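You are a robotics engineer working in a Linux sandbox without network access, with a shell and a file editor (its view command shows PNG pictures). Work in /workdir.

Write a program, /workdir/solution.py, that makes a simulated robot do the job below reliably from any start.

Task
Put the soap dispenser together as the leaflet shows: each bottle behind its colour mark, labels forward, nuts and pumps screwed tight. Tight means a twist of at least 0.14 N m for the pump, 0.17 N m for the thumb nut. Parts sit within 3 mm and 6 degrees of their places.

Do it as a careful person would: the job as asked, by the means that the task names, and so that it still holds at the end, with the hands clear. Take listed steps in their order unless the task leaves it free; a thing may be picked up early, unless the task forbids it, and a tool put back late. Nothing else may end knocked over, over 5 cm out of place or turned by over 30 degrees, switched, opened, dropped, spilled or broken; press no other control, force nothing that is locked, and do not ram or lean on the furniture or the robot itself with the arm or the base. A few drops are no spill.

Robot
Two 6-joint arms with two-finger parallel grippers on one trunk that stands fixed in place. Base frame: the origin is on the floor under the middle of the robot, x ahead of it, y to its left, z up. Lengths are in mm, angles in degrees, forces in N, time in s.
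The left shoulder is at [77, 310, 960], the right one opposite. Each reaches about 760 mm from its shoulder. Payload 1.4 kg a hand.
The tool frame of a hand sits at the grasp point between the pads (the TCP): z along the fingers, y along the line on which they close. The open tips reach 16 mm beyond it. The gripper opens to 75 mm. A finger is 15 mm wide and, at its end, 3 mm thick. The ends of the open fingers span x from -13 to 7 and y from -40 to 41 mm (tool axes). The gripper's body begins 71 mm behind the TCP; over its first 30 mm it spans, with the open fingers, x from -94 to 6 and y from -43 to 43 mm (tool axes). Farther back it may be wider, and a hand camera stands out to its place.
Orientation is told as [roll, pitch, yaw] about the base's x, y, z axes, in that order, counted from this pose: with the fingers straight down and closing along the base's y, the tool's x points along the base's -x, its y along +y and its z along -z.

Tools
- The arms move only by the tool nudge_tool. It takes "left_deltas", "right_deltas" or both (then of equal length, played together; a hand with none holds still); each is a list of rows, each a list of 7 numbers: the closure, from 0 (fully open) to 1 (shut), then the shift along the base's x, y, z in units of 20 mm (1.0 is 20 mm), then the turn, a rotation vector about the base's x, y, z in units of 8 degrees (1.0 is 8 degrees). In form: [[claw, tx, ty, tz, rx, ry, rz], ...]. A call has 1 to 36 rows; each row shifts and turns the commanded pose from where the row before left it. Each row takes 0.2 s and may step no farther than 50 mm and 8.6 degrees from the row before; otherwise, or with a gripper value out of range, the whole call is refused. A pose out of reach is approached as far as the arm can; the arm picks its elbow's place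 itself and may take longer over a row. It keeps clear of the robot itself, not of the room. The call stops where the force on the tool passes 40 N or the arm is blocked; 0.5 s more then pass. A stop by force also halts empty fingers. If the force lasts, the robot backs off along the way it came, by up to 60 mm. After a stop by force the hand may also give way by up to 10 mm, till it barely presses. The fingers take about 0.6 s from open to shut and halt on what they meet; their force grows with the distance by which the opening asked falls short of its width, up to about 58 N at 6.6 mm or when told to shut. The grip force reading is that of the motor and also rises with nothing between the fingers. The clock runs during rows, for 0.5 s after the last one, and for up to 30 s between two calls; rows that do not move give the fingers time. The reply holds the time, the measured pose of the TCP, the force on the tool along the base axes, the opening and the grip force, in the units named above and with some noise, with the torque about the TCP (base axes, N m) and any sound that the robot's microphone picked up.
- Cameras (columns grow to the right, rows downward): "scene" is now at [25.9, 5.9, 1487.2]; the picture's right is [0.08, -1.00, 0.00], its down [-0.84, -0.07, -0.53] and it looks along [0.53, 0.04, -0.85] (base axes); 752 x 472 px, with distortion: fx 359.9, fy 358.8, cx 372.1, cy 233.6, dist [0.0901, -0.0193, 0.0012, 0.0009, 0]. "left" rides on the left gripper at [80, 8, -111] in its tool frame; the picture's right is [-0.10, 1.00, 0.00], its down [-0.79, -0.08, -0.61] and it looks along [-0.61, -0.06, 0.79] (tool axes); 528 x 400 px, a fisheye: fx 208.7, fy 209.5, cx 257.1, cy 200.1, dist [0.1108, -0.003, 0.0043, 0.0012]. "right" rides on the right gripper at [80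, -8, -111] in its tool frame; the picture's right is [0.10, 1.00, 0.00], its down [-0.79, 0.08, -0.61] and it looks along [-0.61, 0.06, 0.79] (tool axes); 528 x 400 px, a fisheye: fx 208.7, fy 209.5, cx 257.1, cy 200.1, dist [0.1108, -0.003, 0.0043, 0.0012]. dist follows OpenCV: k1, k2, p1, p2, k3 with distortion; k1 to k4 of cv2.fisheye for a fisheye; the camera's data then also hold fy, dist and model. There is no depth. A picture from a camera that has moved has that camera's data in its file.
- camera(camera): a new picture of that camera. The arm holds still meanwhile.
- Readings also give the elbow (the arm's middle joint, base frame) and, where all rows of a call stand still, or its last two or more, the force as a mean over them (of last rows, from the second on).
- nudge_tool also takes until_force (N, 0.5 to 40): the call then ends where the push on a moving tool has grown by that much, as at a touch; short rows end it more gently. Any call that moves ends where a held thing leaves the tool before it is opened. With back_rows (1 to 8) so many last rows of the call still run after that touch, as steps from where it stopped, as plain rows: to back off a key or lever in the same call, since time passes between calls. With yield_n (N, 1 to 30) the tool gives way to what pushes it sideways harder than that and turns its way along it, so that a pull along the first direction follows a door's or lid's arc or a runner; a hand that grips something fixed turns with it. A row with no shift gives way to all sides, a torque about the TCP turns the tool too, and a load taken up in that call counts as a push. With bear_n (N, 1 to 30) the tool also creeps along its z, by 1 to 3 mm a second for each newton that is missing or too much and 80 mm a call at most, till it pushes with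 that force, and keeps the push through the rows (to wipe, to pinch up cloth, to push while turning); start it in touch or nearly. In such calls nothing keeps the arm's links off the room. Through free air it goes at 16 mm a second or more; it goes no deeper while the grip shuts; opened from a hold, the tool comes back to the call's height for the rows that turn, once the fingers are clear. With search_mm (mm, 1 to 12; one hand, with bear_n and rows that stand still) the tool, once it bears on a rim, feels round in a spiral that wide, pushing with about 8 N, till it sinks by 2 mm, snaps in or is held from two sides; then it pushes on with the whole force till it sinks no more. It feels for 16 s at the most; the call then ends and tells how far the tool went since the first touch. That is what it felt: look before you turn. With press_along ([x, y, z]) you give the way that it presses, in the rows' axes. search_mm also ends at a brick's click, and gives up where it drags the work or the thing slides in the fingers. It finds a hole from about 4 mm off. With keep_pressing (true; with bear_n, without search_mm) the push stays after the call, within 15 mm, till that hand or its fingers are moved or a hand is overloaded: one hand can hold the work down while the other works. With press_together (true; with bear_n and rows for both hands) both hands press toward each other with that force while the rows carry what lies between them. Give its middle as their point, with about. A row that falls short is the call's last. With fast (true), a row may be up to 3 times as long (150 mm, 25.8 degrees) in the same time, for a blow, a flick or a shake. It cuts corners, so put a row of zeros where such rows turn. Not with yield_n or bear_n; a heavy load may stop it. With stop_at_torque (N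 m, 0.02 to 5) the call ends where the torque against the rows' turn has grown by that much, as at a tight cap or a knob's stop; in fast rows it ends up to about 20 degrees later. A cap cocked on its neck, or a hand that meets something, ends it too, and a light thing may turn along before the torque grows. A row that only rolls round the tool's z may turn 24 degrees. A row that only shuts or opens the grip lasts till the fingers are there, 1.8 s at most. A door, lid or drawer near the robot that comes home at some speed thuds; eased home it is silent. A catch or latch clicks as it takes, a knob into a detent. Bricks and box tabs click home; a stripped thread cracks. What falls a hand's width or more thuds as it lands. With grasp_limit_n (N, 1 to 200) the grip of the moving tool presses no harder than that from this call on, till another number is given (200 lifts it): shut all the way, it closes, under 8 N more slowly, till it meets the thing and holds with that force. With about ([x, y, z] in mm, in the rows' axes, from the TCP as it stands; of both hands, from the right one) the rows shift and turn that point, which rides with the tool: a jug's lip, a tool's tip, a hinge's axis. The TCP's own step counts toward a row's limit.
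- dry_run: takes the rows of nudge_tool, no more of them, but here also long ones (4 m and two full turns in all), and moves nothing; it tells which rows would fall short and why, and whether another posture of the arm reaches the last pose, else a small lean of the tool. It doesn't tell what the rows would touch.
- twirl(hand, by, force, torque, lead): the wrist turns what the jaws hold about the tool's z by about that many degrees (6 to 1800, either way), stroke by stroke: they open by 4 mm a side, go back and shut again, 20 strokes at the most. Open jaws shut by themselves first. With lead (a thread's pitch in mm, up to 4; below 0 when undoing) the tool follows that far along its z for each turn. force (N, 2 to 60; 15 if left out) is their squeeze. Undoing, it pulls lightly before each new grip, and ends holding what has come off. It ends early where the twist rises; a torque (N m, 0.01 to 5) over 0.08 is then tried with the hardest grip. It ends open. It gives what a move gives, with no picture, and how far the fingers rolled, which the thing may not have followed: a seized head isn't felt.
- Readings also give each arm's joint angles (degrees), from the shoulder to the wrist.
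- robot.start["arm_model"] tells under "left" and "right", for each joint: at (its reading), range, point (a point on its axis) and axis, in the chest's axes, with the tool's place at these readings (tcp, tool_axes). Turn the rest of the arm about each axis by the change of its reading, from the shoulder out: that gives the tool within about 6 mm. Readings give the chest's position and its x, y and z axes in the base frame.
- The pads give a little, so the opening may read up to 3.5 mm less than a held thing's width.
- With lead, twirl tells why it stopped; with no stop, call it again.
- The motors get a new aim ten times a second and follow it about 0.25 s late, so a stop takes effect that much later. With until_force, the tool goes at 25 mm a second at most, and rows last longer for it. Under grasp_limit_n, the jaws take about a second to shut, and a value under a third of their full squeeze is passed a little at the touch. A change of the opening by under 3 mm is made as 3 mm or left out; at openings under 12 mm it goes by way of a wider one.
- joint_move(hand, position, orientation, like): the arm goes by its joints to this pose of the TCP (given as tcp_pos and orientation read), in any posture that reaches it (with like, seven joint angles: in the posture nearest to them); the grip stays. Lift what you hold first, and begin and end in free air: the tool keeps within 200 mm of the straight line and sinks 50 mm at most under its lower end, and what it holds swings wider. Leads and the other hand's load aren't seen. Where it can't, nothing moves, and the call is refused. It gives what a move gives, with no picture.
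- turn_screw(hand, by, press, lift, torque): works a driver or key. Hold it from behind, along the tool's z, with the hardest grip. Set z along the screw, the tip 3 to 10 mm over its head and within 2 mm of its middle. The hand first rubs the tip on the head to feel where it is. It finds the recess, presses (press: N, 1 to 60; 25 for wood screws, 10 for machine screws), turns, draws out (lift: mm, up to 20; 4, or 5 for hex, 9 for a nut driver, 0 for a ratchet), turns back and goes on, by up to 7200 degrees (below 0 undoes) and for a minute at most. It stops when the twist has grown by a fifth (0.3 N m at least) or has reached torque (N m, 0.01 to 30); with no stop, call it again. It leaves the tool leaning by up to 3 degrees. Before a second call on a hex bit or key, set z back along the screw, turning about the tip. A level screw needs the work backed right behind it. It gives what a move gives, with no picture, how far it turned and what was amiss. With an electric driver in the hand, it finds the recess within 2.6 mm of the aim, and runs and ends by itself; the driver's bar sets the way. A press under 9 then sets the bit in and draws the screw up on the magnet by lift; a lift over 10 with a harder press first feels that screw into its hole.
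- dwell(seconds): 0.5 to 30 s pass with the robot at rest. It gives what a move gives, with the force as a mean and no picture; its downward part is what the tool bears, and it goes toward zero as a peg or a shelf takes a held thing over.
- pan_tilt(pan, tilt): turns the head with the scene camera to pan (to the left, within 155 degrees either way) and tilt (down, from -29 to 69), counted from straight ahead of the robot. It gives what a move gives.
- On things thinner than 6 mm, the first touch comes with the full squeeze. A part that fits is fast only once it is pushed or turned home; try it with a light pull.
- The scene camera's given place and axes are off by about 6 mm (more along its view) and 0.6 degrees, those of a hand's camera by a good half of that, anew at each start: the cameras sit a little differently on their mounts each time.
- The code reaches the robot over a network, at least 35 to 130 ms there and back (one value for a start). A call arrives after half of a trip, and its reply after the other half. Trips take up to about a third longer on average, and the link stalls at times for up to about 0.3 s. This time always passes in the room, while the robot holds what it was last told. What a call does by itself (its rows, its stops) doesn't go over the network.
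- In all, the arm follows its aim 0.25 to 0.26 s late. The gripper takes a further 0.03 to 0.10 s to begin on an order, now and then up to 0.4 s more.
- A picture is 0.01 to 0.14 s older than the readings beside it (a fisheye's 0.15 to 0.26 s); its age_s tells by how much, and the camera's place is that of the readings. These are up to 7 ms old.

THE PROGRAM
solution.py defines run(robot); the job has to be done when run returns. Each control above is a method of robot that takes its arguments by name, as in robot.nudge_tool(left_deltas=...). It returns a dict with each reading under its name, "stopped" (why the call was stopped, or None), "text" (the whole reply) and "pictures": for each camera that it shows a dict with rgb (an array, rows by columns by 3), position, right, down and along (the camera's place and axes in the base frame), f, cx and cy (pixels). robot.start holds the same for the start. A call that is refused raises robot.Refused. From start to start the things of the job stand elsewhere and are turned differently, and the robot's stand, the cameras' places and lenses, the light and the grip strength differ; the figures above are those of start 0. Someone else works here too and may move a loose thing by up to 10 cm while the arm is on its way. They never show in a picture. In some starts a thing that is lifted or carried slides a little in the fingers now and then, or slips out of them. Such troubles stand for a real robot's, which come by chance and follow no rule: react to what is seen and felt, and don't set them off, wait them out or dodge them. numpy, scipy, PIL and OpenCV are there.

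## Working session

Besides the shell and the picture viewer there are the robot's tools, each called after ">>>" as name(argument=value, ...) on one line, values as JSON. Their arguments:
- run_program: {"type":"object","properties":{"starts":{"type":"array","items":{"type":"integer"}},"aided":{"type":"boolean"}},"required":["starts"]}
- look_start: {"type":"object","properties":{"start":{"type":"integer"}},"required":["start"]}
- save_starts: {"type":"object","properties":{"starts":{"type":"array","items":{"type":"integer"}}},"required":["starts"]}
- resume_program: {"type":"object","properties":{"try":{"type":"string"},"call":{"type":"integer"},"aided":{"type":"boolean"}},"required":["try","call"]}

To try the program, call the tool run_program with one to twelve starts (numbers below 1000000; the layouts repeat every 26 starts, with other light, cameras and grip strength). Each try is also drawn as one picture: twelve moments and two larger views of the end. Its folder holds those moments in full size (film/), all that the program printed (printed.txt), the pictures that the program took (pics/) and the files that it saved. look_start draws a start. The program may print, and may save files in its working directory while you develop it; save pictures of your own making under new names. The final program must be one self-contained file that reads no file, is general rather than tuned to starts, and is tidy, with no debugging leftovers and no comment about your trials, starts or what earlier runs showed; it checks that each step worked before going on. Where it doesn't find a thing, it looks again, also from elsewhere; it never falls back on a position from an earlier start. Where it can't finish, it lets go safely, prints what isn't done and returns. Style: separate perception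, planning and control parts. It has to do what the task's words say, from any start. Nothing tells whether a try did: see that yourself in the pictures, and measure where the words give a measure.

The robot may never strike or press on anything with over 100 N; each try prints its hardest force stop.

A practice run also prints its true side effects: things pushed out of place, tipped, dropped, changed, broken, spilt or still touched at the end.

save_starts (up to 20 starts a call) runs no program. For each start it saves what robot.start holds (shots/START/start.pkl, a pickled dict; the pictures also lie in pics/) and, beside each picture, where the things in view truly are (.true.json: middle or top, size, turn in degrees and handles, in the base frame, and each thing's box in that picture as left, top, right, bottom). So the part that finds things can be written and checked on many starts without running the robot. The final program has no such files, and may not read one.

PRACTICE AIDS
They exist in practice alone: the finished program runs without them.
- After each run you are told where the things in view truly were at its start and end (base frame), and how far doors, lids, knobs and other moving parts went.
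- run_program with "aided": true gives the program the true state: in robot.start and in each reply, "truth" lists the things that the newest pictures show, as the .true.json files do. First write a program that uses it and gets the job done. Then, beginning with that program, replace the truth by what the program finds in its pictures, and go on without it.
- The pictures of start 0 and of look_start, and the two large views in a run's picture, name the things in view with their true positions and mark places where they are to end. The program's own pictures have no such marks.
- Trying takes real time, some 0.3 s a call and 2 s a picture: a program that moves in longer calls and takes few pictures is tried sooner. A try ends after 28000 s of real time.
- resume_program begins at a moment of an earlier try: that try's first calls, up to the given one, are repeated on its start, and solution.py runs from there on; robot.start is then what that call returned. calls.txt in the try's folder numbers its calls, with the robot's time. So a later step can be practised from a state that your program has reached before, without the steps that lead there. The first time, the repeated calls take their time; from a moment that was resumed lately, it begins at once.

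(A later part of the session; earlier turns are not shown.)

```bash
cd /workdir && cat src/m4_world.py; cat tmp/fake.py tmp/fake3.py tmp/devtools.py
```

```text
# ==================================================================================================
# Perception: where everything is
# ==================================================================================================

# Means and spreads of an arm's errors. Five rows go by joint: offset, sag per N m, backlash, scale
# error per 50 degrees, and a rest that changes with posture. The last is the pose of its mounting.
ARM_MEANS = np.array([[0, 0, 0, 0, 0, 0], [0, 0.1, -0.05, 0.3, 0.5, -1.0],
                      [-0.16, -0.07, -0.04, -0.07, -0.15, -0.21], [0, -0.3, 0, 0, 0, -0.07],
                      [0, 0, 0, 0, 0, 0], [0, -1.5, -1.5, 0, -1.0, 0]])
ARM_SPREADS = np.array([[1.0, 1.2, 1.5, 2.0, 2.0, 2.0], [0, 0.15, 0.25, 0.6, 1.2, 0.6],
                        [0.04, 0.04, 0.04, 0.04, 0.04, 0.05], [0.15, 0.5, 0.3, 0.5, 0.6, 0.1],
                        [0.07, 0.07, 0.09, 0.12, 0.14, 0.14], [9, 3, 3, 0.25, 0.3, 0.3]])
MID_POSTURE = np.array([0, 15, 100, 55, 0, 0])
HAND_CAMERA_SPREAD = (3.5, 2.5, 3.5, 0.35, 0.35, 0.35)
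SCENE_CAMERA_SPREAD = (6, 6, 10, 0.6, 0.6, 0.6)
DOUBTFUL = 0.3            # an outline that meets edges less than this is left out of a fit

Node = namedtuple("Node", "parent home slots")
Match = namedtuple("Match", "quality share weakest")


def spread_on_plane(shift, yaw):
    return np.array([shift, shift, 0, 0, 0, yaw], float)


def turn_columns(points, axes):
    """The twists (about the base origin) of one degree round each of these axes."""
    return np.vstack([np.cross(points, axes).T * DEGREE, axes.T])


def offset_frame(home, offset):
    return frame(rotation(offset[3:]) @ home[:3, :3], home[:3, 3] + offset[:3])


class World:
    """A tree of frames whose errors share one Kalman filter.

    The roots are the base (None) and the two tools ("left", "right"). A part hangs on the base,
    on the holder once it is fitted, or on a tool while it is held.
    """

    def __init__(self, start):
        self.state, self.covariance = np.zeros(0), np.zeros((0, 0))
        self.nodes, self.shapes = {}, {}
        self.arm_slots, self.joints, self.play, self.openings = {}, {}, {}, {}
        for hand in SIDE:
            self.arm_slots[hand] = self._allot(36)
            self._reset(self.arm_slots[hand], ARM_MEANS.ravel(), ARM_SPREADS.ravel())
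            tool = read_pose(start, hand)
            self.joints[hand], self.play[hand] = joints_at(hand, tool), np.zeros(6)
            self.openings[hand] = start[hand + "_gripper_width"]
            mount = inverse(tool) @ picture_pose(start["pictures"][hand])
            self.put(hand + " camera", mount, HAND_CAMERA_SPREAD, hand)
            self.put(hand + " fingers", frame(), np.zeros(6), hand)

    def copy(self):
        other = copy.copy(self)
        other.__dict__ = {name: value.copy() for name, value in self.__dict__.items()}
        return other

    def _allot(self, count):
        self.state, self.covariance = np.pad(self.state, (0, count)), np.pad(self.covariance, (0, count))
        return np.arange(len(self.state) - count, len(self.state))

    def _reset(self, slots, values, spreads):
        self.state[slots] = values
        self.covariance[slots] = self.covariance[:, slots] = 0
        self.covariance[slots, slots] = np.square(spreads)

    # ---- frames

    def put(self, name, pose, spread, parent=None, shape=None):
        """Believe anew that a thing has this pose in its parent's frame."""
        slots = self.nodes[name].slots if name in self.nodes else self._allot(6)
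        self.nodes[name] = Node(parent, pose, slots)
        self._reset(slots, 0, spread)
        if shape is not None:
            self.shapes[name] = shape

    def loosen(self, name, spread):
        self.displace(name, 0, np.diag(spread))

    def displace(self, name, offset, doubts):
        """Believe that a thing has moved by this offset, give or take any mix of these further offsets."""
        slots = self.nodes[name].slots
        self.state[slots] += offset
        self.covariance[np.ix_(slots, slots)] += doubts.T @ doubts

    def forget(self, name):
        self.shapes.pop(name, None)

    def parent(self, name):
        return self.nodes[name].parent

    def held(self, hand):
        return next((name for name in self.shapes if self.parent(name) == hand), None)

    def pose(self, name, within=None):
        if within is not None:
            return inverse(self.pose(within)) @ self.pose(name)
        if name is None:
            return frame()
        if name in SIDE:
            return self.true_links(name, self.joints[name], self.play[name])[-1] @ TOOL
        node = self.nodes[name]
        return self.pose(node.parent) @ offset_frame(node.home, self.state[node.slots])

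    def jacobian(self, name):
        """The twist of a frame, about the base origin, for a unit of each state."""
        if name is None:
            return np.zeros((6, len(self.state)))
        if name in SIDE:
            J, slots = self.jacobian(None), self.arm_slots[name]
            joints, play = self.joints[name], self.play[name]
            columns = turn_columns(*joint_axes(self.true_links(name, joints, play)))
            J[:, slots[:30]] = np.hstack([columns * row for row in self._factors(name, joints, play)])
            J[:, slots[30:]] = np.hstack([np.eye(6, 3), turn_columns(shoulder(name), AXES)])
            return J
        node = self.nodes[name]
        J, axes = self.jacobian(node.parent), self.pose(node.parent)[:3, :3]
        J[:3, node.slots[:3]] = axes
        J[:, node.slots[3:]] = turn_columns(self.pose(name)[:3, 3], axes.T)
        return J

    def relative_jacobian(self, name, other, point):
        J = self.jacobian(name) - self.jacobian(other)
        J[:3] += np.cross(J[3:].T, point).T * DEGREE
        return J

    def doubt(self, name, other):
        """Standard deviations of one frame's pose against another's, along and about the base axes."""
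        J = self.relative_jacobian(name, other, self.pose(name)[:3, 3])
        return np.sqrt(np.maximum(np.diag(J @ self.covariance @ J.T), 0))

    # ---- arms

    @staticmethod
    def _factors(hand, joints, play):
        return np.array([np.ones(6), weight_torques(link_frames(hand, joints)), play,
                         (joints - MID_POSTURE) / 50, np.ones(6)])

    def _joint_errors(self, hand, joints, play):
        return (self.state[self.arm_slots[hand][:30]].reshape(5, 6) * self._factors(hand, joints, play)).sum(0)

    def _mounting(self, hand):
        home = moved(*shoulder(hand))
        return offset_frame(home, self.state[self.arm_slots[hand][30:]]) @ inverse(home)

    def true_links(self, hand, joints, play):
        mounting = self._mounting(hand)
        return [mounting @ T for T in link_frames(hand, joints + self._joint_errors(hand, joints, play))]

    def motor_joints(self, hand, pose, play=np.zeros(6)):
        """The joint readings at which the tool truly has this pose."""
        joints = true = joints_at(hand, inverse(self._mounting(hand)) @ pose)
        for _ in range(3):
            joints = true - self._joint_errors(hand, joints, play)
        return joints

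    def arm_moved(self, hand, joints, play, opening):
        travel = length(joints - self.joints[hand]) + 2 * length(play - self.play[hand])
        kept, slots = np.exp(-travel / 40), self.arm_slots[hand][24:30]
        self.state[slots] *= kept
        self.covariance[slots] *= kept
        self.covariance[:, slots] *= kept
        self.covariance[slots, slots] += (1 - kept ** 2) * ARM_SPREADS[4] ** 2
        self.joints[hand], self.play[hand], self.openings[hand] = joints, play, opening

    # ---- pictures

    def doubt_camera(self, camera):
        """Allow for a camera aiming somewhat off where it is believed to."""
        hand = self.parent(camera)
        slots = self.arm_slots[hand][24:30] if hand else self.nodes[camera].slots[3:]
        self.covariance[slots, slots] += 0.5 ** 2

    def view(self, picture, camera):
        view = View(picture, camera + " camera")
        if camera not in SIDE and (view.camera not in self.nodes
                                   or abs(self.nodes[view.camera].home - view.pose)[:3, :3].max() > 0.01):
            self.put(view.camera, view.pose, SCENE_CAMERA_SPREAD)
        view.pose = self.pose(view.camera)
        if camera in SIDE:
            self._fit(view, {camera + " fingers": finger_shape(camera, self.openings[camera])}, region=view.valid)
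            view.cover([carry(self.pose(camera), corners) for corners in finger_corners(camera, self.openings[camera])])
        return view

    def solids(self, *without):
        things = [(shape, self.pose(name)) for name, shape in self.shapes.items() if name not in without]
        return [(DECK, frame()), *things]

    def observe(self, view, without=()):
        """Learn from a picture. Returns how well each thing in it matched, and how much of it showed."""
        view.pose = self.pose(view.camera)
        shapes = {name: shape for name, shape in self.shapes.items()
                  if name not in without and view.outline(shape, self.pose(name)).weights.sum() > 4}
        return self._fit(view, shapes, guess=self._first_guess(view, shapes))

    def adjust(self, view, name):
        """Fit one thing, which is nearly where it is believed to be."""
        return self._fit(view, {name: self.shapes[name]}).get(name, Match(0.0, 0.0, 0.0))

    def _first_guess(self, view, shapes):
        """Where the camera's aim is too uncertain for a local fit, search for it."""
        names = [name for name in shapes if self.parent(name) not in SIDE]
        if not names:
            return None
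        span = min(self.doubt(name, view.camera)[:3].max() / view.pixel_size(self.pose(name)[:3, 3])
                   for name in names) / view.focal[0] / DEGREE * 3
        outlines = [view.outline(shapes[name], self.pose(name), self.solids(name)) for name in names]
        points = np.vstack([carry(self.pose(name), o.points) for name, o in zip(names, outlines)])
        if span < 1.2 or len(points) < 40:
            return None
        some = slice(None, None, 1 + len(points) // 400)
        aimed = view.aimed(points[some], np.vstack([o.normals for o in outlines])[some],
                           np.concatenate([o.weights for o in outlines])[some], min(span, 9))
        change, middle = view.pose @ inverse(aimed), points.mean(0)
        J = np.mean([self.relative_jacobian(name, view.camera, middle) for name in names], 0)
        spread = J @ self.covariance @ J.T + np.diag([1, 1, 1, 1.5, 1.5, 1.5]) ** 2
        twist = np.r_[carry(change, middle) - middle, turn_vector(change)]
        return self.state + self.covariance @ J.T @ np.linalg.solve(spread, twist)

    def _fit(self, view, shapes, guess=None, region=None):
        """An iterated Kalman update on the outlines' distances from edges, from coarse to fine."""
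        region = view.free if region is None else region
        prior, covariance, matches = self.state, self.covariance, {}
        self.state = prior if guess is None else guess
        for blur in (4, 2.5, 1.5, 1, 0.7):
            view.pose = self.pose(view.camera)
            outlines = {name: view.outline(shape, self.pose(name), self.solids(name) if name in self.shapes else (),
                                           region) for name, shape in shapes.items()}
            outlines = {name: o for name, o in outlines.items() if len(o.points) > 5}
            edges = {name: view.edges_near(o, int(np.ceil(2.5 * blur)), region) for name, o in outlines.items()}
            for _ in range(3 if outlines else 0):
                view.pose = self.pose(view.camera)
                size = 6 * len(outlines)
                J, information, pull = np.zeros((size, len(prior))), np.zeros((size, size)), np.zeros(size)
                for i, (name, outline) in enumerate(outlines.items()):
                    at, pose = slice(6 * i, 6 * i + 6), self.pose(name)
                    J[at] = self.relative_jacobian(name, view.camera, pose[:3, 3])
                    information[at, at], pull[at], matches[name] = edge_evidence(view, pose, outline, *edges[name], blur)
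                gain = self.covariance @ J.T @ np.linalg.inv(np.eye(size) + information @ J @ self.covariance @ J.T)
                self.state = prior + gain @ (pull + information @ J @ (self.state - prior))
                covariance = self.covariance - gain @ information @ J @ self.covariance
        self.covariance = (covariance + covariance.T) / 2
        view.pose = self.pose(view.camera)
        return matches


def edge_evidence(view, pose, outline, offsets, strengths, blur):
    """What the edges near an outline say of a part's twist: information, pull, and the match's quality."""
    points = carry(pose, outline.points)
    offsets = offsets - ((view.project(points) - outline.pixels) * outline.normals).sum(1)[:, None]
    votes = strengths * np.exp(-0.5 * (offsets / blur) ** 2)
    total = votes.sum(1)
    weights = outline.weights * total / (total + 0.15)
    quality = weights.sum() / outline.weights.sum()
    met, whole = (outline.normals.T * w @ outline.normals + 0.01 * np.eye(2) for w in (weights, outline.weights))
    match = Match(quality, outline.share, np.linalg.eigvals(np.linalg.solve(whole, met)).real.min())
    weights = weights / (1 + blur ** 2) * (quality > DOUBTFUL)
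    slopes = view.pixel_slopes(points, outline.normals)
    rows = np.hstack([slopes, np.cross(points - pose[:3, 3], slopes) * DEGREE])
    information = rows.T @ (rows * weights[:, None])
    pull = 1.3 * rows.T @ (weights * (votes * offsets).sum(1) / (total + 1e-9))
    # The model's own errors do not average out over the samples: they set a floor, most of all in depth.
    middle = points.mean(0)
    sight, size = middle - view.pose[:3, 3], length(points - middle).mean() + 2
    floor = 0.2 * view.pixel_size(middle)
    noise = np.diag([floor] * 3 + [floor / size / DEGREE] * 3) ** 2
    noise[:3, :3] += np.outer(sight, sight) * (0.8 * floor / size) ** 2
    damping = np.linalg.inv(np.eye(6) + information @ noise)
    return damping @ information, damping @ pull, match


exec(open('/workdir/tmp/lib.py').read())
# planning-only harness: perfect arm, no vision
def truth_world(s):
    P=true_poses(truth(s));R={'pump 1':PUMPS[0],'pump 2':PUMPS[1],'pump 3':PUMPS[2],'nut 1':NUTS[0],'nut 2':NUTS[1]}
    return {R.get(k,k):T for k,T in P.items()}
class Fake:
    Refused=KeyError
    def __init__(s,n): s.start=pickle.load(open(f'/workdir/shots/{n}/start.pkl','rb'));s.t=0;s.pics=0
    def pan_tilt(s,**k): pass
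LOG=[];R=None;CUR=[None]
def _send(self,commands,rest,play,**o):
    R.t+=.2*(len(commands)+rest)+.7
    self.reply=dict(self.reply);w=self.reply[self.hand+'_gripper_width']=J.hands.kinds[CUR[0]].width if self.closure==1 else 75*(1-self.closure)
    self.world.arm_moved(self.hand,self.aim.copy(),play,w)
    self.reply[self.hand+'_wrist_torque']=[0,0,.5 if CUR[0] and CUR[0].split()[-1] in THREADS and J.world.parent(CUR[0])=='holder' and J.world.pose(CUR[0],'holder')[2,3]-THREADS[CUR[0].split()[-1]].seat<.9 else .05]
    LOW[0]=min(LOW[0],joint_room(self.aim))
Arm._send=_send;Arm._restate_command=lambda s:0;LOW=[99]
_shut=Hands.shut_on
def shut_on(s,h,n,f): CUR[0]=n;_shut(s,h,n,f)
Hands.shut_on=shut_on
_st=Hands.leave_on_thread
def st(s,h,n,seat,d,a):
    _st(s,h,n,seat,d,a);T=s.world.pose(n,'holder');T[2,3]=THREADS[n.split()[-1]].seat+6.7;s.world.put(n,T,SEATED,'holder')
Hands.leave_on_thread=st
_lg=Hands.let_go
def lg(s,h,n,p,T,sp=SEATED):
    if n in('plate','pan'): T=moved(z=-1)@T
    _lg(s,h,n,p,T,sp)
Hands.let_go=lg
def see(s,h,*e): R.pics+=1;return [1,2]
Watch.see=see
def survey(s):
    if not s.world.shapes:
        for k,T in P.items(): s.world.put(k,T,spread_on_plane(3,2),None,THINGS[k][0])
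        for k in MARKS: s.labels[k]=np.array([5,-5,-5,-5.])
Watch.survey=survey;Watch.lose=lambda s,n:None
Job.check=lambda s:s.hands.park(*SIDE)
_cg=choose_grasp
def choose_grasp(W,n,ways,kinds,*a):
    t=time.time();p=_cg(W,n,ways,kinds,*a)
    if not p: LOG.append(n[:2]+n.split()[-1][:2]+':NONE');return p
    k=p.kind;PP=hand_points(k.opening);PP=PP[PP[:,2]<=-20];t2=[T@p.square for T in p.way.poses]
    LOG.append('%s:%s%s%d>%d[%d,%d%s|%d,%d]%s'%(n[:2]+n.split()[-1][:2],p.hand[0],'B' if k.width>47 else '',lean(W.pose(n)@p.grasp)+.5,lean(t2[-1])+.5,p.rating,comfort(W,p.hand,t2,hand_points(k.opening),W.solids(n)),' COST' if p.way.cost>30 else '',min(25,clearance(carry(W.pose(n)@p.grasp,PP),W.solids())),min(25,clearance(carry(t2[-1],PP),W.solids(n))),'%.0fs'%(time.time()-t) if time.time()-t>4 else ''));return p
_cs=choose_strokes
def choose_strokes(W,n):
    p=_cs(W,n);LOG.append('(%s%d %d)'%(p.hand[0],p.tilt,p.first-p.last));return p
TRIES=1
for s in map(int,sys.argv[1:] if sys.argv[0].endswith('fake.py') else []):
    R=Fake(s);P=truth_world(s);J=Job(R);LOG.clear();LOW[0]=99;t=time.time();J.run()
    print(s,'sim %d pics %d cpu %d room %.1f'%(R.t,R.pics,time.time()-t,LOW[0]),*LOG,flush=True)
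exec(open('/workdir/tmp/fake.py').read())
name='second nut';idx=7
for s in map(int,sys.argv[1:]):
    CUR[0]=None;R=Fake(s);P=truth_world(s);J=Job(R);st_=J.steps()
    for x in st_[:idx]: J.attempt(*x)
    J.hands.park(*SIDE);J0=copy.deepcopy((J.world.copy().__dict__,{h:{k:v for k,v in a.__dict__.items() if k not in('robot','world','reply')} for h,a in J.hands.arms.items()}))
    rng=np.random.default_rng(s);B=J.world.pose('pump board');sh=THINGS[name][0]
    for k in range(5):
        d=copy.deepcopy(J0);J.world.__dict__=d[0];J.hands.parked={'left','right'}
        for h in d[1]: J.hands.arms[h].__dict__.update(d[1][h])
        while 1:
            q=(rng.uniform(-70,100),81 if k<3 else rng.uniform(0,75),9);T=B@moved(*q)
            if clearance(carry(moved(z=3)@T,sh.rows[:,:3]),J.world.solids(name))>1: break
        J.world.put(name,T,SEATED);LOG.clear();t=time.time();t0=R.t
        ok=J.attempt(*st_[idx])
        print(s,'OK' if ok else 'FAIL','(%d,%d)'%q[:2],'cpu %d'%(time.time()-t),*LOG,flush=True)


import pickle,time,base64,zlib,traceback,functools
np.set_printoptions(suppress=True,linewidth=200,precision=2)
TR=open('trace.txt','w');JOB=[None];SPY=[None]
def fmt(x): return str(np.round(x,2)) if isinstance(x,(float,np.floating)) else str(np.round(x,1)) if isinstance(x,np.ndarray) else str(x)
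def note(*a):
    s=SPY[0];TR.write('%4d %5.0f '%(s.n,s.t)+' '.join(map(fmt,a))+'\n');TR.flush()
def rel(W,a,b):
    T=W.pose(a,b);return np.r_[T[:3,3],turn_vector(T)].round(1)
TNAMES={'dispenser holder':'holder','lock plate':'plate','thumb nut':'nut','drip pan':'pan','pump':'pump','bottle board':'bottle board','pump board':'pump board','shampoo refill bottle':'orange bottle','conditioner refill bottle':'white bottle','body wash refill bottle':'green bottle'}
CENTRE={'holder':(0,0,58),'plate':(0,0,2),'nut':(0,0,7.5),'pan':(0,0,8.5),'pump':(0,-5.5,-7.7),'bottle':(0,0,57),'board':(0,0,4)}
def true_of(W,name):
    tr=SPY[0].truth
    if not tr or name not in W.nodes: return None
    k=name if name in TNAMES.values() else name.split()[-1]
    c=carry(W.pose(name),CENTRE[name.split()[-1]])
    ts=[t for t in tr if TNAMES.get(t['name'])==k]
    return min(ts,key=lambda t:length(np.array(t['centre'])-c)) if ts else None
def true_rel(W,name):
    """true centre in the true holder's frame, yaw, tilt, and the estimate's error in that frame"""
    t,h=true_of(W,name),true_of(W,'holder')
    if t is None: return ''
    H=upright(*h['centre'][:2],740,h['yaw']) if h and name!='holder' else frame()
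    E=W.pose(name,'holder') if h and name!='holder' else W.pose(name)
    c=carry(inverse(H),t['centre']);y=wrap(t['yaw']-heading(H));e=carry(E,CENTRE[name.split()[-1]])-c
    return 'T(%.1f %.1f %.0f y%.0f t%s) err(%.1f %.1f %.1f y%.0f l%.0f)'%(*c,y,t['tilt'],*e,wrap(heading(E)-y,W.shapes[name].period) if name in W.shapes else 0,lean(E))
class Spy:
    def __init__(s,r): s._r=r;s.n=0;s.t=r.start['time_s'];s.start=r.start;s.Refused=r.Refused;s.truth=r.start.get('truth');s.last=None;s.log=[];s.pics=0
    def __getattr__(s,k):
        f=getattr(s._r,k)
        def g(**kw):
            out=f(**kw);s.n+=1;s.last=out;s.t=out.get('time_s',s.t)
            if out.get('truth'): s.truth=out['truth']
            if out.get('stopped'): note('STOP',k,out['stopped'])
            if k=='joint_move': note('JOINTMOVE')
            snd=[l for l in out.get('text','').split('\n') if 'sound' in l.lower() or 'thud' in l.lower() or 'click' in l.lower()]
            if snd: note('SOUND',snd)
            s.log.append((s.n,k,kw,{a:b for a,b in out.items() if a not in('pictures','text','arm_model')}))
            return out
        return g
def pack_world(W):
    W=W.copy();W.nodes={k:tuple(v) for k,v in W.nodes.items()};W.shapes=list(W.shapes);return W.__dict__
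def unpack_world(d):
    W=World.__new__(World);W.__dict__=d;W.nodes={k:Node(*v) for k,v in W.nodes.items()};W.shapes={k:THINGS[k][0] for k in W.shapes};return W
def checkpoint(J,tag):
    A={h:{k:v for k,v in a.__dict__.items() if k not in('robot','world')} for h,a in J.hands.arms.items()}
    for a in A.values(): a['reply']={k:v for k,v in a['reply'].items() if k not in('pictures','truth','arm_model')}
    rest=lambda o,skip:{k:v for k,v in o.__dict__.items() if k not in skip}
    pickle.dump((pack_world(J.world),A,rest(J,('robot','world','watch','hands')),rest(J.watch,('robot','world','blanks')),rest(J.hands,('world','watch','arms','kinds')),FIRST[0],SPY[0].n),open('ck_%04d.pkl'%SPY[0].n,'wb'))
FIRST=[None]
def restore(robot,blob):
    Wd,A,j,w,h,first,n=pickle.loads(zlib.decompress(base64.b64decode(blob)));robot.start=first;robot.n=n;J=Job(robot);W=unpack_world(Wd);J.world.__dict__=W.__dict__
    J.__dict__.update(j);J.watch.__dict__.update(w);J.hands.__dict__.update(h)
    for k,d in A.items(): J.hands.arms[k].__dict__.update(d)
    return J
def draw(world,view,sc=2):
    O=[view.outline(world.shapes[n],world.pose(n),world.solids(n)) for n in world.shapes];uv=np.vstack([o.pixels for o in O]+[np.zeros((0,2))])
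    im=(255*np.clip(view.light/view.middle*.3,0,1)**(1/2.2)*(.6+.4*view.free[...,None])).astype(np.uint8)
    im=cv2.resize(np.ascontiguousarray(im[...,::-1]),None,fx=sc,fy=sc,interpolation=cv2.INTER_CUBIC)
    for u,v in uv: cv2.circle(im,(int(((u+.5)*sc-.5)*16),int(((v+.5)*sc-.5)*16)),11,(255,0,255),-1,cv2.LINE_AA,4)
    return im
def hook(cls,name,before=None,after=None):
    f=getattr(cls,name)
    @functools.wraps(f)
    def g(self,*a,**k):
        if before: before(self,*a)
        try: out=f(self,*a,**k)
        except Trouble as e:
            if not getattr(e,'noted',0): note('TROUBLE in',name,e);e.noted=1
            raise
        if after: after(self,out,*a)
        return out
    setattr(cls,name,g)
LAST={}
def short(n): return n if ' ' not in n else n[:2]+n.split()[-1][:2]
hook(World,'observe',after=lambda W,m,view,*a:LAST.__setitem__('m',m) if W is JOB[0].world and not a else None)
_pic=Watch.picture;PICS={}
def picture(self,camera):
    out=self.robot.camera(camera=camera);pickle.dump((pack_world(self.world),camera,out['pictures'][camera],out.get('truth')),open('w_%04d.pkl'%SPY[0].n,'wb'))
    v=self.world.view(out['pictures'][camera],camera);PICS[id(v)]=out['pictures'][camera]
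    while len(PICS)>30: PICS.pop(next(iter(PICS)))
    return v
Watch.picture=picture
def after_learn(w,out,view):
    W=w.world;cv2.imwrite('o_%04d.jpg'%SPY[0].n,draw(W,view),[1,80])
    note('  see',view.camera[0],' '.join('%s%s:%.2f/%.2f/%.2f'%('!' if n in out[1] else '',short(n),*m) for n,m in LAST.get('m',{}).items() if m.share>.1))
    n=LAST.get('focus')
    if n in W.shapes and 'holder' in W.shapes: note('     ',n,'on',W.parent(n),true_rel(W,n),'grip %s'%rel(W,n,W.parent(n)) if W.parent(n) in SIDE else '',w.labels.get(n,''))
hook(Watch,'learn',after=after_learn)
hook(Watch,'search',after=lambda w,out,view,n,*a:note('search',n,true_rel(w.world,n) if n in w.world.shapes else 'no'))
hook(Watch,'search_stray',after=lambda w,out,views,n,*a:note('stray',n,out,w.world.parent(n) if out else '',true_rel(w.world,n) if out else ''))
hook(Watch,'lose',before=lambda w,n:note('lose',n))
hook(Watch,'see')
def at_step(J,what,method,*a):
    LAST['focus']=a[0] if a else {'fit_plate':'plate','fit_pan':'pan'}.get(method.__name__,'holder');checkpoint(J,what);note('==',what)
    pickle.dump(SPY[0].log,open('log.pkl','wb'))
def after_step(J,ok,what,*a):
    n=LAST['focus'];note('== done' if ok else '== FAILED',what,true_rel(J.world,n),'| holder',true_rel(J.world,'holder'))
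hook(Job,'attempt',at_step,after_step)
def brief(a): return [x for x in a if isinstance(x,(str,int,float))]
for _n in 'park travel line_up grip take bring let_go drag feed hook_on leave_on_thread lift put_back put_down rub set_down clear shut_on'.split():
    hook(Hands,_n,before=(lambda _n:lambda s,*a:note(_n,*brief(a)) if _n!='park' else None)(_n),after=(lambda s,o,h,*a:note('  opening',s.arms[h].opening)) if _n=='shut_on' else None)
hook(Screwing,'_stroke',after=lambda s,o:note('  stroke',s.hand,'to',s.yaw-s.last,'of',s.first-s.last,'twists',np.round(o,2).tolist(),'free',float(np.median(s.free_twists)),'h',s.height))
for _n in ('point','tighten'): hook(Screwing,_n,before=(lambda _n:lambda s,*a:note(_n,s.name,s.hand,s.tilt))(_n))
hook(Arm,'settle',after=lambda s,o,pose:note('  settle miss',(s.pose[:3,3]-pose[:3,3]),turn_vector(s.pose@inverse(pose))))
hook(Arm,'slide',after=lambda s,o,a,pose,*r:note('  slide miss',(s.pose[:3,3]-pose[:3,3]),turn_vector(s.pose@inverse(pose)),'F',np.array(s.reply[s.hand+'_force'])))
for _n in 'fit_bottle fit_plate fit_nut fit_pump fit_pan check stand_holder get_acquainted inspect rearrange plan locate'.split(): hook(Job,_n)
_cg=choose_grasp
def choose_grasp(W,n,ways,kinds,*a):
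    t=time.time();p=_cg(W,n,ways,kinds,*a)
    note('plan',n,*((p.hand,'w',p.kind.width,'tilt',lean(p.grasp),'at take',lean(W.pose(n)@p.grasp),'at place',lean(p.way.poses[-1]@p.square),'rating',p.rating,'cost',p.way.cost) if p else ('NONE',)),'%.0fs'%(time.time()-t));return p
_fs=find_stray
def find_stray(W,views,n,place):
    t=time.time();out=_fs(W,views,n,place);note('find_stray',n,len(views),'rating',out.rating,'%.0fs'%(time.time()-t))
    pickle.dump((pack_world(W),[(PICS[id(v)],v.camera,v.pose,v.free) for v in views],n,place,SPY[0].truth,out.rating,out.pose),open('s_%04d.pkl'%SPY[0].n,'wb'));return out
BLOB=None;FROM=0;UNTIL=99
def run(robot):
    robot=SPY[0]=Spy(robot);FIRST[0]={k:v for k,v in robot.start.items() if k not in('arm_model','truth')}
    J=JOB[0]=restore(robot,BLOB) if BLOB else Job(robot);FIRST[0]={k:v for k,v in robot.start.items() if k not in('arm_model','truth')}
    steps=J.steps;J.steps=lambda:steps()[FROM:UNTIL]
    global checkpoint
    _ck=checkpoint
    def checkpoint(J,t):
        s=J.__dict__.pop('steps');_ck(J,t);J.steps=s
    try: J.run()
    except Exception: note(traceback.format_exc());print('CRASH')
    finally: pickle.dump(robot.log,open('log.pkl','wb'))
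    if robot.truth:
        for n in J.world.shapes: note('END',n,true_rel(J.world,n))
```

```bash
cd /workdir && cat src/m5_finder.py
```

```text
# ==================================================================================================
# Perception: finding things and reading labels
# ==================================================================================================

FOUND = 0.5               # the least rating at which a thing counts as found
GONE, CONFIRMED = 0.32, 0.47      # the likeness below which a thing has gone, and above which it is surely there
WORK_AREA = ((180, -460), (660, 680))
LABEL_LINES = grid(np.linspace(-13, 13, 14), [-BOTTLE_HALF], [51.0, 57.7, 64.5])   # above, on and below the bold text
Sighting = namedtuple("Sighting", "rating pose")

# The angles by which a fallen part may be tipped, and the turns about its own axis that put another side down.
STANCES = {"bottle": ((22, 45, 68, 90, 108), (0,)), "nut": (range(30, 181, 30), (0,)),
           "pump": ((25, 50, 75, 90, 105), (0, 90, 180, 270)),
           "plate": ((10, 20, 30, 45), (0, 90)), "pan": ((15, 30, 90, 165, 180), (0, 90))}
STRAY = 165.0             # how far a part may have got from where it was last known to be
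LOOSE, KEPT_VIEW_SPREAD = (4, 4, 4, 5, 5, 5), (1, 1, 1, 0.2, 0.2, 0.2)


def scan(views, spreads, shape, poses, shifts):
    """Try an outline at each pose with each shift. Returns each pose's best sighting, the best first."""
    sightings, everywhere = [], np.ones(np.max([view.free.shape for view in views], 0), np.uint8)
    for pose in poses:
        patches = carry(pose, shape.patches) + shifts[:, None]
        paint = np.mean([view.paint_share(shape.paint, patches) for view in views], 0)
        tried, scores = shifts[paint > 0.55], 0.2 * paint[paint > 0.55]
        if len(tried):
            for view, spread in zip(views, spreads):
                outline = view.outline(shape, pose, region=everywhere)
                if len(outline.points) > 5:
                    some = slice(None, None, 1 + len(outline.points) * len(views) // 130)
                    pixels = view.project(carry(pose, outline.points[some]) + tried[:, None])
                    scores += view.edge_score(pixels, outline.normals[some], outline.weights[some], spread) / len(views)
            sightings.append(Sighting(scores.max(), moved(*tried[scores.argmax()]) @ pose))
    return best_first(sightings)


def best_first(sightings):
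    return sorted(sightings, key=lambda sighting: -sighting.rating)


def alike(shape, a, b, shift, turn):
    return length(a[:3, 3] - b[:3, 3]) < shift and abs(wrap(heading(a) - heading(b), shape.period)) < turn


def ground(world, point):
    """The height of the board or the table under a point."""
    for name in world.shapes:
        if name.endswith("board") and (abs(carry(inverse(world.pose(name)), point)[:2]) - BOARD[:2]).max() < 8:
            return TABLE + BOARD[2]
    return TABLE


def is_over_holder(world, pose):
    return "holder" in world.shapes and (abs(carry(inverse(world.pose("holder")), pose[:3, 3])[:2]) < BASE[:2]).all()


def upright_sightings(world, view, shape, height):
    """Search the work area for an upright thing. Without a height, it stands on the ground."""
    low, high = np.array(WORK_AREA, float)
    step, size = 3 * view.pixel_size(np.r_[(low + high) / 2, TABLE + 40]), length(shape.rows[:, :2]).max()
    counts = np.ceil((high - low) / min(14 * step, 2 * size)).astype(int)
    half = (high - low) / counts / 2
    tiles = grid(*(np.linspace(a + h, b - h, count) for a, b, h, count in zip(low, high, half, counts)))
    shifts = grid(*(np.linspace(-h, h, 2 + int(2 * h / step)) for h in half), [0])
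    yaw_step = min(15.0, 1.7 * step / size / DEGREE)
    yaws = np.linspace(0, shape.period, int(np.ceil(shape.period / yaw_step)), endpoint=False)
    poses = [upright(x, y, height or ground(world, (x, y, TABLE)), yaw) for x, y in tiles for yaw in yaws]
    sightings = scan([view], [2], shape, poses, shifts)
    if height:
        return sightings
    return [Sighting(rating, grounded(world, view, pose)) for rating, pose in sightings[:200]]


def grounded(world, view, pose):
    """A pose slid along its line of sight to the height of the ground."""
    ray = pose[:3, 3] - view.pose[:3, 3]
    return moved(*ray * (ground(world, pose[:3, 3]) - pose[2, 3]) / ray[2]) @ pose


def is_vacant(world, name, pose):
    """Whether no other thing of some height is known to stand where this pose would put a thing."""
    if name.endswith("board"):
        others = [other for other in world.shapes if other.endswith("board") and other != name]
        return all(length(world.pose(other)[:2, 3] - pose[:2, 3]) > 2 * BOARD[0] for other in others)
    patches = carry(pose, THINGS[name][0].patches)
    if name in NUTS and "orange bottle" in world.shapes:      # its neck looks much like a nut
        if length(patches - carry(world.pose("orange bottle"), (0, 0, BOTTLE_TOP))).mean() < 22:
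            return False
    return all(shape.gap(carry(inverse(other), patches)).mean() > 2 for shape, other in world.solids(name))


def find(world, view, name, refuted):
    """Look for an upright thing in a picture, and believe the best sighting. Returns whether there was one.

    The first height is the likeliest. Poses at which a closer look did not show it come last.
    """
    view.pose = world.pose(view.camera)
    (shape, heights), poses = THINGS[name], []
    for rank, height in enumerate(heights):
        distinct = []
        for _, pose in upright_sightings(world, view, shape, height):
            if not any(alike(shape, pose, other, 14, 25) for other in distinct) and is_vacant(world, name, pose):
                distinct.append(pose)
                if len(distinct) == 6:
                    break
        poses += [(0.8 ** rank, pose) for pose in distinct]
    best = Sighting(0.0, None)
    for odds, pose in poses:
        trial = world.copy()
        trial.put(name, pose, spread_on_plane(8, 6 if shape.period > 1 else 0), None, shape)
        quality, share, _ = trial.adjust(view, name)
        paint = view.paint_share(shape.paint, carry(trial.pose(name), shape.patches))
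        rating = quality * min(1.0, 0.4 + share) * min(1.0, 0.3 + paint)
        if rating > FOUND and is_vacant(world, name, trial.pose(name)):
            rating *= odds * 0.5 ** any(alike(shape, trial.pose(name), other, 12, 15) for other in refuted)
            best = max(best, Sighting(rating, trial.pose(name)), key=lambda sighting: sighting.rating)
    if best.pose is not None:
        world.put(name, best.pose, spread_on_plane(10, 6 if shape.period > 1 else 0), None, shape)
        world.adjust(view, name)
    view.pose = world.pose(view.camera)
    return best.pose is not None


def likeness(world, view, name, match):
    """How much a picture looks like a thing where that is believed to be, by its outline and its paint."""
    shape = world.shapes[name]
    paint = view.paint_share(shape.paint, carry(world.pose(name), shape.patches))
    return (match.quality + match.weakest) / 2 + 0.1 * (paint - 0.5)


def spreads_for(views, point, slack):
    """So many millimetres at a point, as whole pixels of each view."""
    return [int(np.clip(round(slack / view.pixel_size(point)), 1, 5)) for view in views]


def stray_sightings(world, views, name, place):
    """Search round a place for a part in any stance, on the ground or on top of other things."""
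    shape, (tips, spins) = THINGS[name][0], STANCES[family(name)]
    size = length(shape.points - shape.middle).max()
    step = np.clip(size / 5, 4, 10)
    yaws = np.arange(0, 360, min(30, 1.4 * step / size / DEGREE))
    stances = [turned(z=yaw) for yaw in yaws[yaws < shape.period]]
    stances += [turned(z=yaw) @ turned(x=tip) @ turned(z=spin) for tip in tips for spin in spins for yaw in yaws]
    stances = [stance @ moved(*-shape.middle) for stance in stances]
    stances = [moved(z=-carry(stance, shape.points)[:, 2].min()) @ stance for stance in stances]
    across = np.arange(-STRAY / 3, STRAY / 3, step)
    shifts, sightings = grid(across, across, np.arange(0, 136, 9)), []
    for tile in grid([-1, 0, 1], [-1, 0, 1], [0]) * STRAY * 2 / 3 + (*place[:2], TABLE):
        gaps = [other.gap(carry(inverse(pose), tile + shifts)) for other, pose in world.solids(name)]
        sightings += scan(views, spreads_for(views, tile, step / 2), shape, [moved(*tile) @ stance for stance in stances],
                          shifts[np.min([shifts[:, 2], *gaps], 0) < 14])
    return best_first(sightings)


def climbed(views, shape, sighting):
    """A sighting made better by ever smaller turns and shifts."""
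    levers = np.array([length(np.cross(shape.points - shape.middle, axis)).mean() for axis in AXES])
    for slack in (4.5, 4.5, 3, 3, 2):
        turns = [np.zeros(3), *(sense * turn for turn in np.diag(slack / levers / DEGREE) for sense in (-1, 1))]
        poses = [sighting.pose @ about(shape.middle, turned(*turn)) for turn in turns]
        spreads = spreads_for(views, sighting.pose[:3, 3], slack)
        sighting = (scan(views, spreads, shape, poses, slack * grid(*[[-1, 0, 1]] * 3)) or [sighting])[0]
    return sighting


def laid_flat(world, shape, pose):
    """A pose turned so that the part's axis is upright or level, and let down onto the ground."""
    axis, middle = np.cross(AXES[2], pose[:3, 2]), carry(pose, shape.middle)
    tip = np.arctan2(length(axis), pose[2, 2]) / DEGREE
    pose = about(middle, turned(*-wrap(tip, 90) * axis / (length(axis) + 1e-9))) @ pose
    lowest = pose[2, 3] if tip < 45 else carry(pose, shape.rows[:, :3])[:, 2].min()
    return moved(z=ground(world, middle) - lowest) @ pose


def fitted(world, views, name, pose, spread, bonus=0.0):
    """A part's pose fitted to pictures that were taken earlier, rated by how much they look like it."""
    trial, likenesses, shares = world.copy(), [], []
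    trial.put(name, pose, spread, None, THINGS[name][0])
    for view in map(copy.copy, views * 2):
        trial.put(view.camera, view.pose, KEPT_VIEW_SPREAD)
        match = trial.adjust(view, name)
        likenesses.append(likeness(trial, view, name, match))
        shares.append(match.share)
    last = slice(len(views), None)
    return Sighting(np.dot(likenesses[last], shares[last]) / (sum(shares[last]) + 0.3) + bonus, trial.pose(name))


def find_stray(world, views, name, place):
    """The best sighting, in several pictures, of a part that has fallen or been moved near a place.

    Lying flat on the ground is likelier than any other stance, and counts for a little more.
    """
    shape, solids = THINGS[name][0], world.solids(name)
    landmarks = shape.points if shape.period > 1 else shape.middle + np.outer((-25, 25), AXES[2])

    def likeliest(sightings, count, slack):
        """The best ones that differ from each other and that rest on something without passing through it."""
        chosen = []
        for sighting in best_first(sightings):
            marks = carry(sighting.pose, landmarks)
            if (len(chosen) < count and all(length(marks - other).mean() > 2 * slack for other, _ in chosen)
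                    and -slack < clearance(carry(sighting.pose, shape.points), solids) < slack + 5
                    and is_vacant(world, name, sighting.pose)):
                chosen.append((marks, sighting))
        return [sighting for _, sighting in chosen]

    sightings = [climbed(views, shape, sighting) for sighting in likeliest(stray_sightings(world, views, name, place), 50, 9)]
    sightings = [fitted(world, views, name, pose, LOOSE) for _, pose in likeliest(sightings, 8, 6)]
    poses = [pose for _, pose in likeliest(sightings, 3, 6)]
    if poses and shape.period == 1:       # a small round part looks much the same in every stance
        stances = [turned(), turned(x=180), *(turned(z=yaw) @ turned(x=90) for yaw in range(0, 360, 20))]
        poses += [frame(stance[:3, :3], carry(poses[0], shape.middle)) @ moved(*-shape.middle) for stance in stances]
    bonus = 0.06 if shape.period == 1 else 0.02
    sightings += [fitted(world, views, name, laid_flat(world, shape, pose), spread_on_plane(3, 6), bonus) for pose in poses]
    sightings = likeliest(sightings, 1, 5)
    if name in world.nodes:               # it may not have moved at all
        sightings.append(fitted(world, views, name, world.pose(name), LOOSE))
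    return best_first([*sightings, Sighting(0.0, None)])[0]


def follow_slide(world, view, name):
    """Allow for a held part having slid down or swung between the pads, if that fits clearly better."""
    hand, shape = world.parent(name), world.shapes[name]
    down = -world.pose(hand)[2, :3] * (1, 0, 1)
    lever = world.pose(name, hand)[:3, 3] - (0, 0, 9)
    ways = np.array([[*down / max(length(down), 0.1), 0, 0, 0], [*np.cross(AXES[1], lever) * DEGREE, *AXES[1]]])

    def supposing(amounts, spread):
        trial = world.copy()
        trial.displace(name, np.dot(amounts, ways), spread * ways)
        return trial

    def glance(amounts):
        outline = view.outline(shape, supposing(amounts, 0).pose(name))
        return view.edge_score(outline.pixels, outline.normals, outline.weights, 1) if len(outline.points) else 0

    def rating(amounts, spread):
        trial = supposing(amounts, spread)
        match = trial.adjust(view, name)
        rated = likeness(trial, view, name, match) * match.share ** 0.3 - 0.002 * length(np.array(amounts))
        view.pose = world.pose(view.camera)
        return rated

    guesses = sorted(grid([0, 3, 6, 9, 12], np.arange(-12, 13, 4)), key=glance)[-4:]
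    best, amounts = max((rating(amounts, 2.5), tuple(amounts)) for amounts in [(0, 0), *guesses])
    if best > rating((0, 0), 0.5) + 0.015:
        world.displace(name, np.dot(amounts, ways), 2.5 * ways)
    else:
        world.displace(name, 0, 0.5 * ways)


def label_pixels(view, side, others):
    """Where a bottle's side would show its text, and at how many pixels a millimetre (0 if it is hidden)."""
    points = carry(side, LABEL_LINES)
    pixels = view.project(points)
    if (carry(inverse(side), view.pose[:3, 3])[1] > -BOTTLE_HALF - 10 or not view.free[view.index(pixels)].all()
            or not view.unhidden(points, others).all()):
        return None, 0.0
    pixels = pixels.reshape(-1, 3, 2)
    along, across = pixels[-1, 1] - pixels[0, 1], pixels[7, 2] - pixels[7, 0]
    return pixels, abs(np.linalg.det([along, across])) / max(length(along), 12) / 13.5


def label_evidence(world, view, name):
    """For each of a bottle's four sides, the log odds that this picture shows the label there."""
    evidence = np.zeros(4)
    for k in range(4):
        pixels, sharpness = label_pixels(view, world.pose(name) @ turned(z=90 * k), world.solids(name))
        if sharpness > 0.2:
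            tones = view.sample(view.tones[..., 0], pixels)
            contrast = np.sort((tones[:, 0] + tones[:, 2]) / 2 - tones[:, 1])[3:-3].mean()
            evidence[k] = np.clip((contrast - min(0.25, 0.65 * (sharpness - 0.1))) / 0.03, -5, 5)
    return evidence


def label_odds(evidence):
    odds = np.exp(evidence - evidence.max())
    return odds / odds.sum()


class Watch:
    """Takes the pictures, and keeps the world and what is known of the labels up to date."""

    def __init__(self, robot, world):
        self.robot, self.world = robot, world
        self.labels = {name: np.zeros(4) for name in MARKS}
        self.refuted, self.suspects = {name: [] for name in THINGS}, set()
        self.strays = []          # parts that have left the place where they were last known to be
        self.fixed = set()        # parts that can no longer leave the holder
        self.blanks = {hand: world.copy().view(robot.start["pictures"][hand], hand) for hand in SIDE}

    def picture(self, camera):
        return self.world.view(self.robot.camera(camera=camera)["pictures"][camera], camera)

    def imagine(self, hand, tool):
        """The view that a hand's camera would have from a tool pose."""
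        view = copy.copy(self.blanks[hand])
        view.tool, view.pose = tool, tool @ self.world.pose(hand + " camera", hand)
        return view

    def learn(self, view):
        """Learn from a picture. Returns the things that it confirms, and those that have gone from their places."""
        world = self.world
        before = world.state.copy(), world.covariance.copy()
        matches = world.observe(view)
        standing = [match for name, match in matches.items() if world.parent(name) not in SIDE and match.share > 0.15]
        if standing and np.mean([match.quality for match in standing]) < 0.55:
            world.state, world.covariance = before
            world.doubt_camera(view.camera)
            matches = world.observe(view)
        likenesses = {name: likeness(world, view, name, match) for name, match in matches.items()}
        gone = [name for name in matches if matches[name].share > 0.3 and likenesses[name] < GONE]
        if gone:
            world.state, world.covariance = before
            world.observe(view, gone)
        confirmed = [name for name in matches if matches[name].share > 0.15 and likenesses[name] > CONFIRMED]
        for name in MARKS.keys() & confirmed:
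            weight = 0.5 if view.camera == "scene camera" else 1.0
            self.labels[name] = np.clip(self.labels[name] + weight * label_evidence(world, view, name), -8, 8)
        return confirmed, gone

    def see(self, hand, *expected):
        """Look with a hand's camera. The expected things must not have gone. Returns the things confirmed."""
        view, held = self.picture(hand), self.world.held(hand)
        if held:
            follow_slide(self.world, view, held)
        confirmed, gone = self.learn(view)
        for name in expected:
            if name in gone:
                if self.world.parent(name) not in SIDE:
                    self.suspects.add(name)
                    self.refuted[name].append(self.world.pose(name))
                raise Trouble(f"the {name} is not where it was")
        return confirmed

    def search(self, view, name):
        """Find a thing anew that stands upright."""
        world = self.world
        if not find(world, view, name, self.refuted[name]):
            return
        if name in MARKS:
            self.labels[name] = np.zeros(4)
        if name in PUMPS and "pump board" in world.shapes:
            pose = upright(*world.pose(name)[:3, 3], heading(world.pose("pump board")))
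            world.put(name, pose, spread_on_plane(6, 3))
            world.adjust(view, name)

    def search_stray(self, views, name, place):
        """Find a part anew that may lie anyhow near a place. Returns whether it was there."""
        world = self.world
        rating, pose = find_stray(world, views, name, place)
        if rating < CONFIRMED:
            return False
        parent = "holder" if is_over_holder(world, pose) else None
        world.put(name, inverse(world.pose(parent)) @ pose, (2, 2, 1.5, 2, 2, 2), parent, THINGS[name][0])
        if name in MARKS:
            self.labels[name] = np.zeros(4)
        return True

    def lose(self, name):
        """Stop believing that a thing is where it was."""
        self.world.put(name, self.world.pose(name), np.zeros(6))
        self.world.forget(name)
        if name in PARTS:
            self.strays.append(name)

    def survey(self):
        """Check everything with the head camera, and search for what is missing, except for the strays."""
        world, view = self.world, self.picture("scene")
        gone = self.suspects.union(self.learn(view)[1]) & world.shapes.keys() - self.fixed
        for name in THINGS:
            if name in gone and world.parent(name) not in gone:
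                self.lose(name)
        self.suspects.clear()
        for name in THINGS:
            if name not in world.shapes and name not in self.strays:
                self.search(view, name)
        self.learn(view)
```

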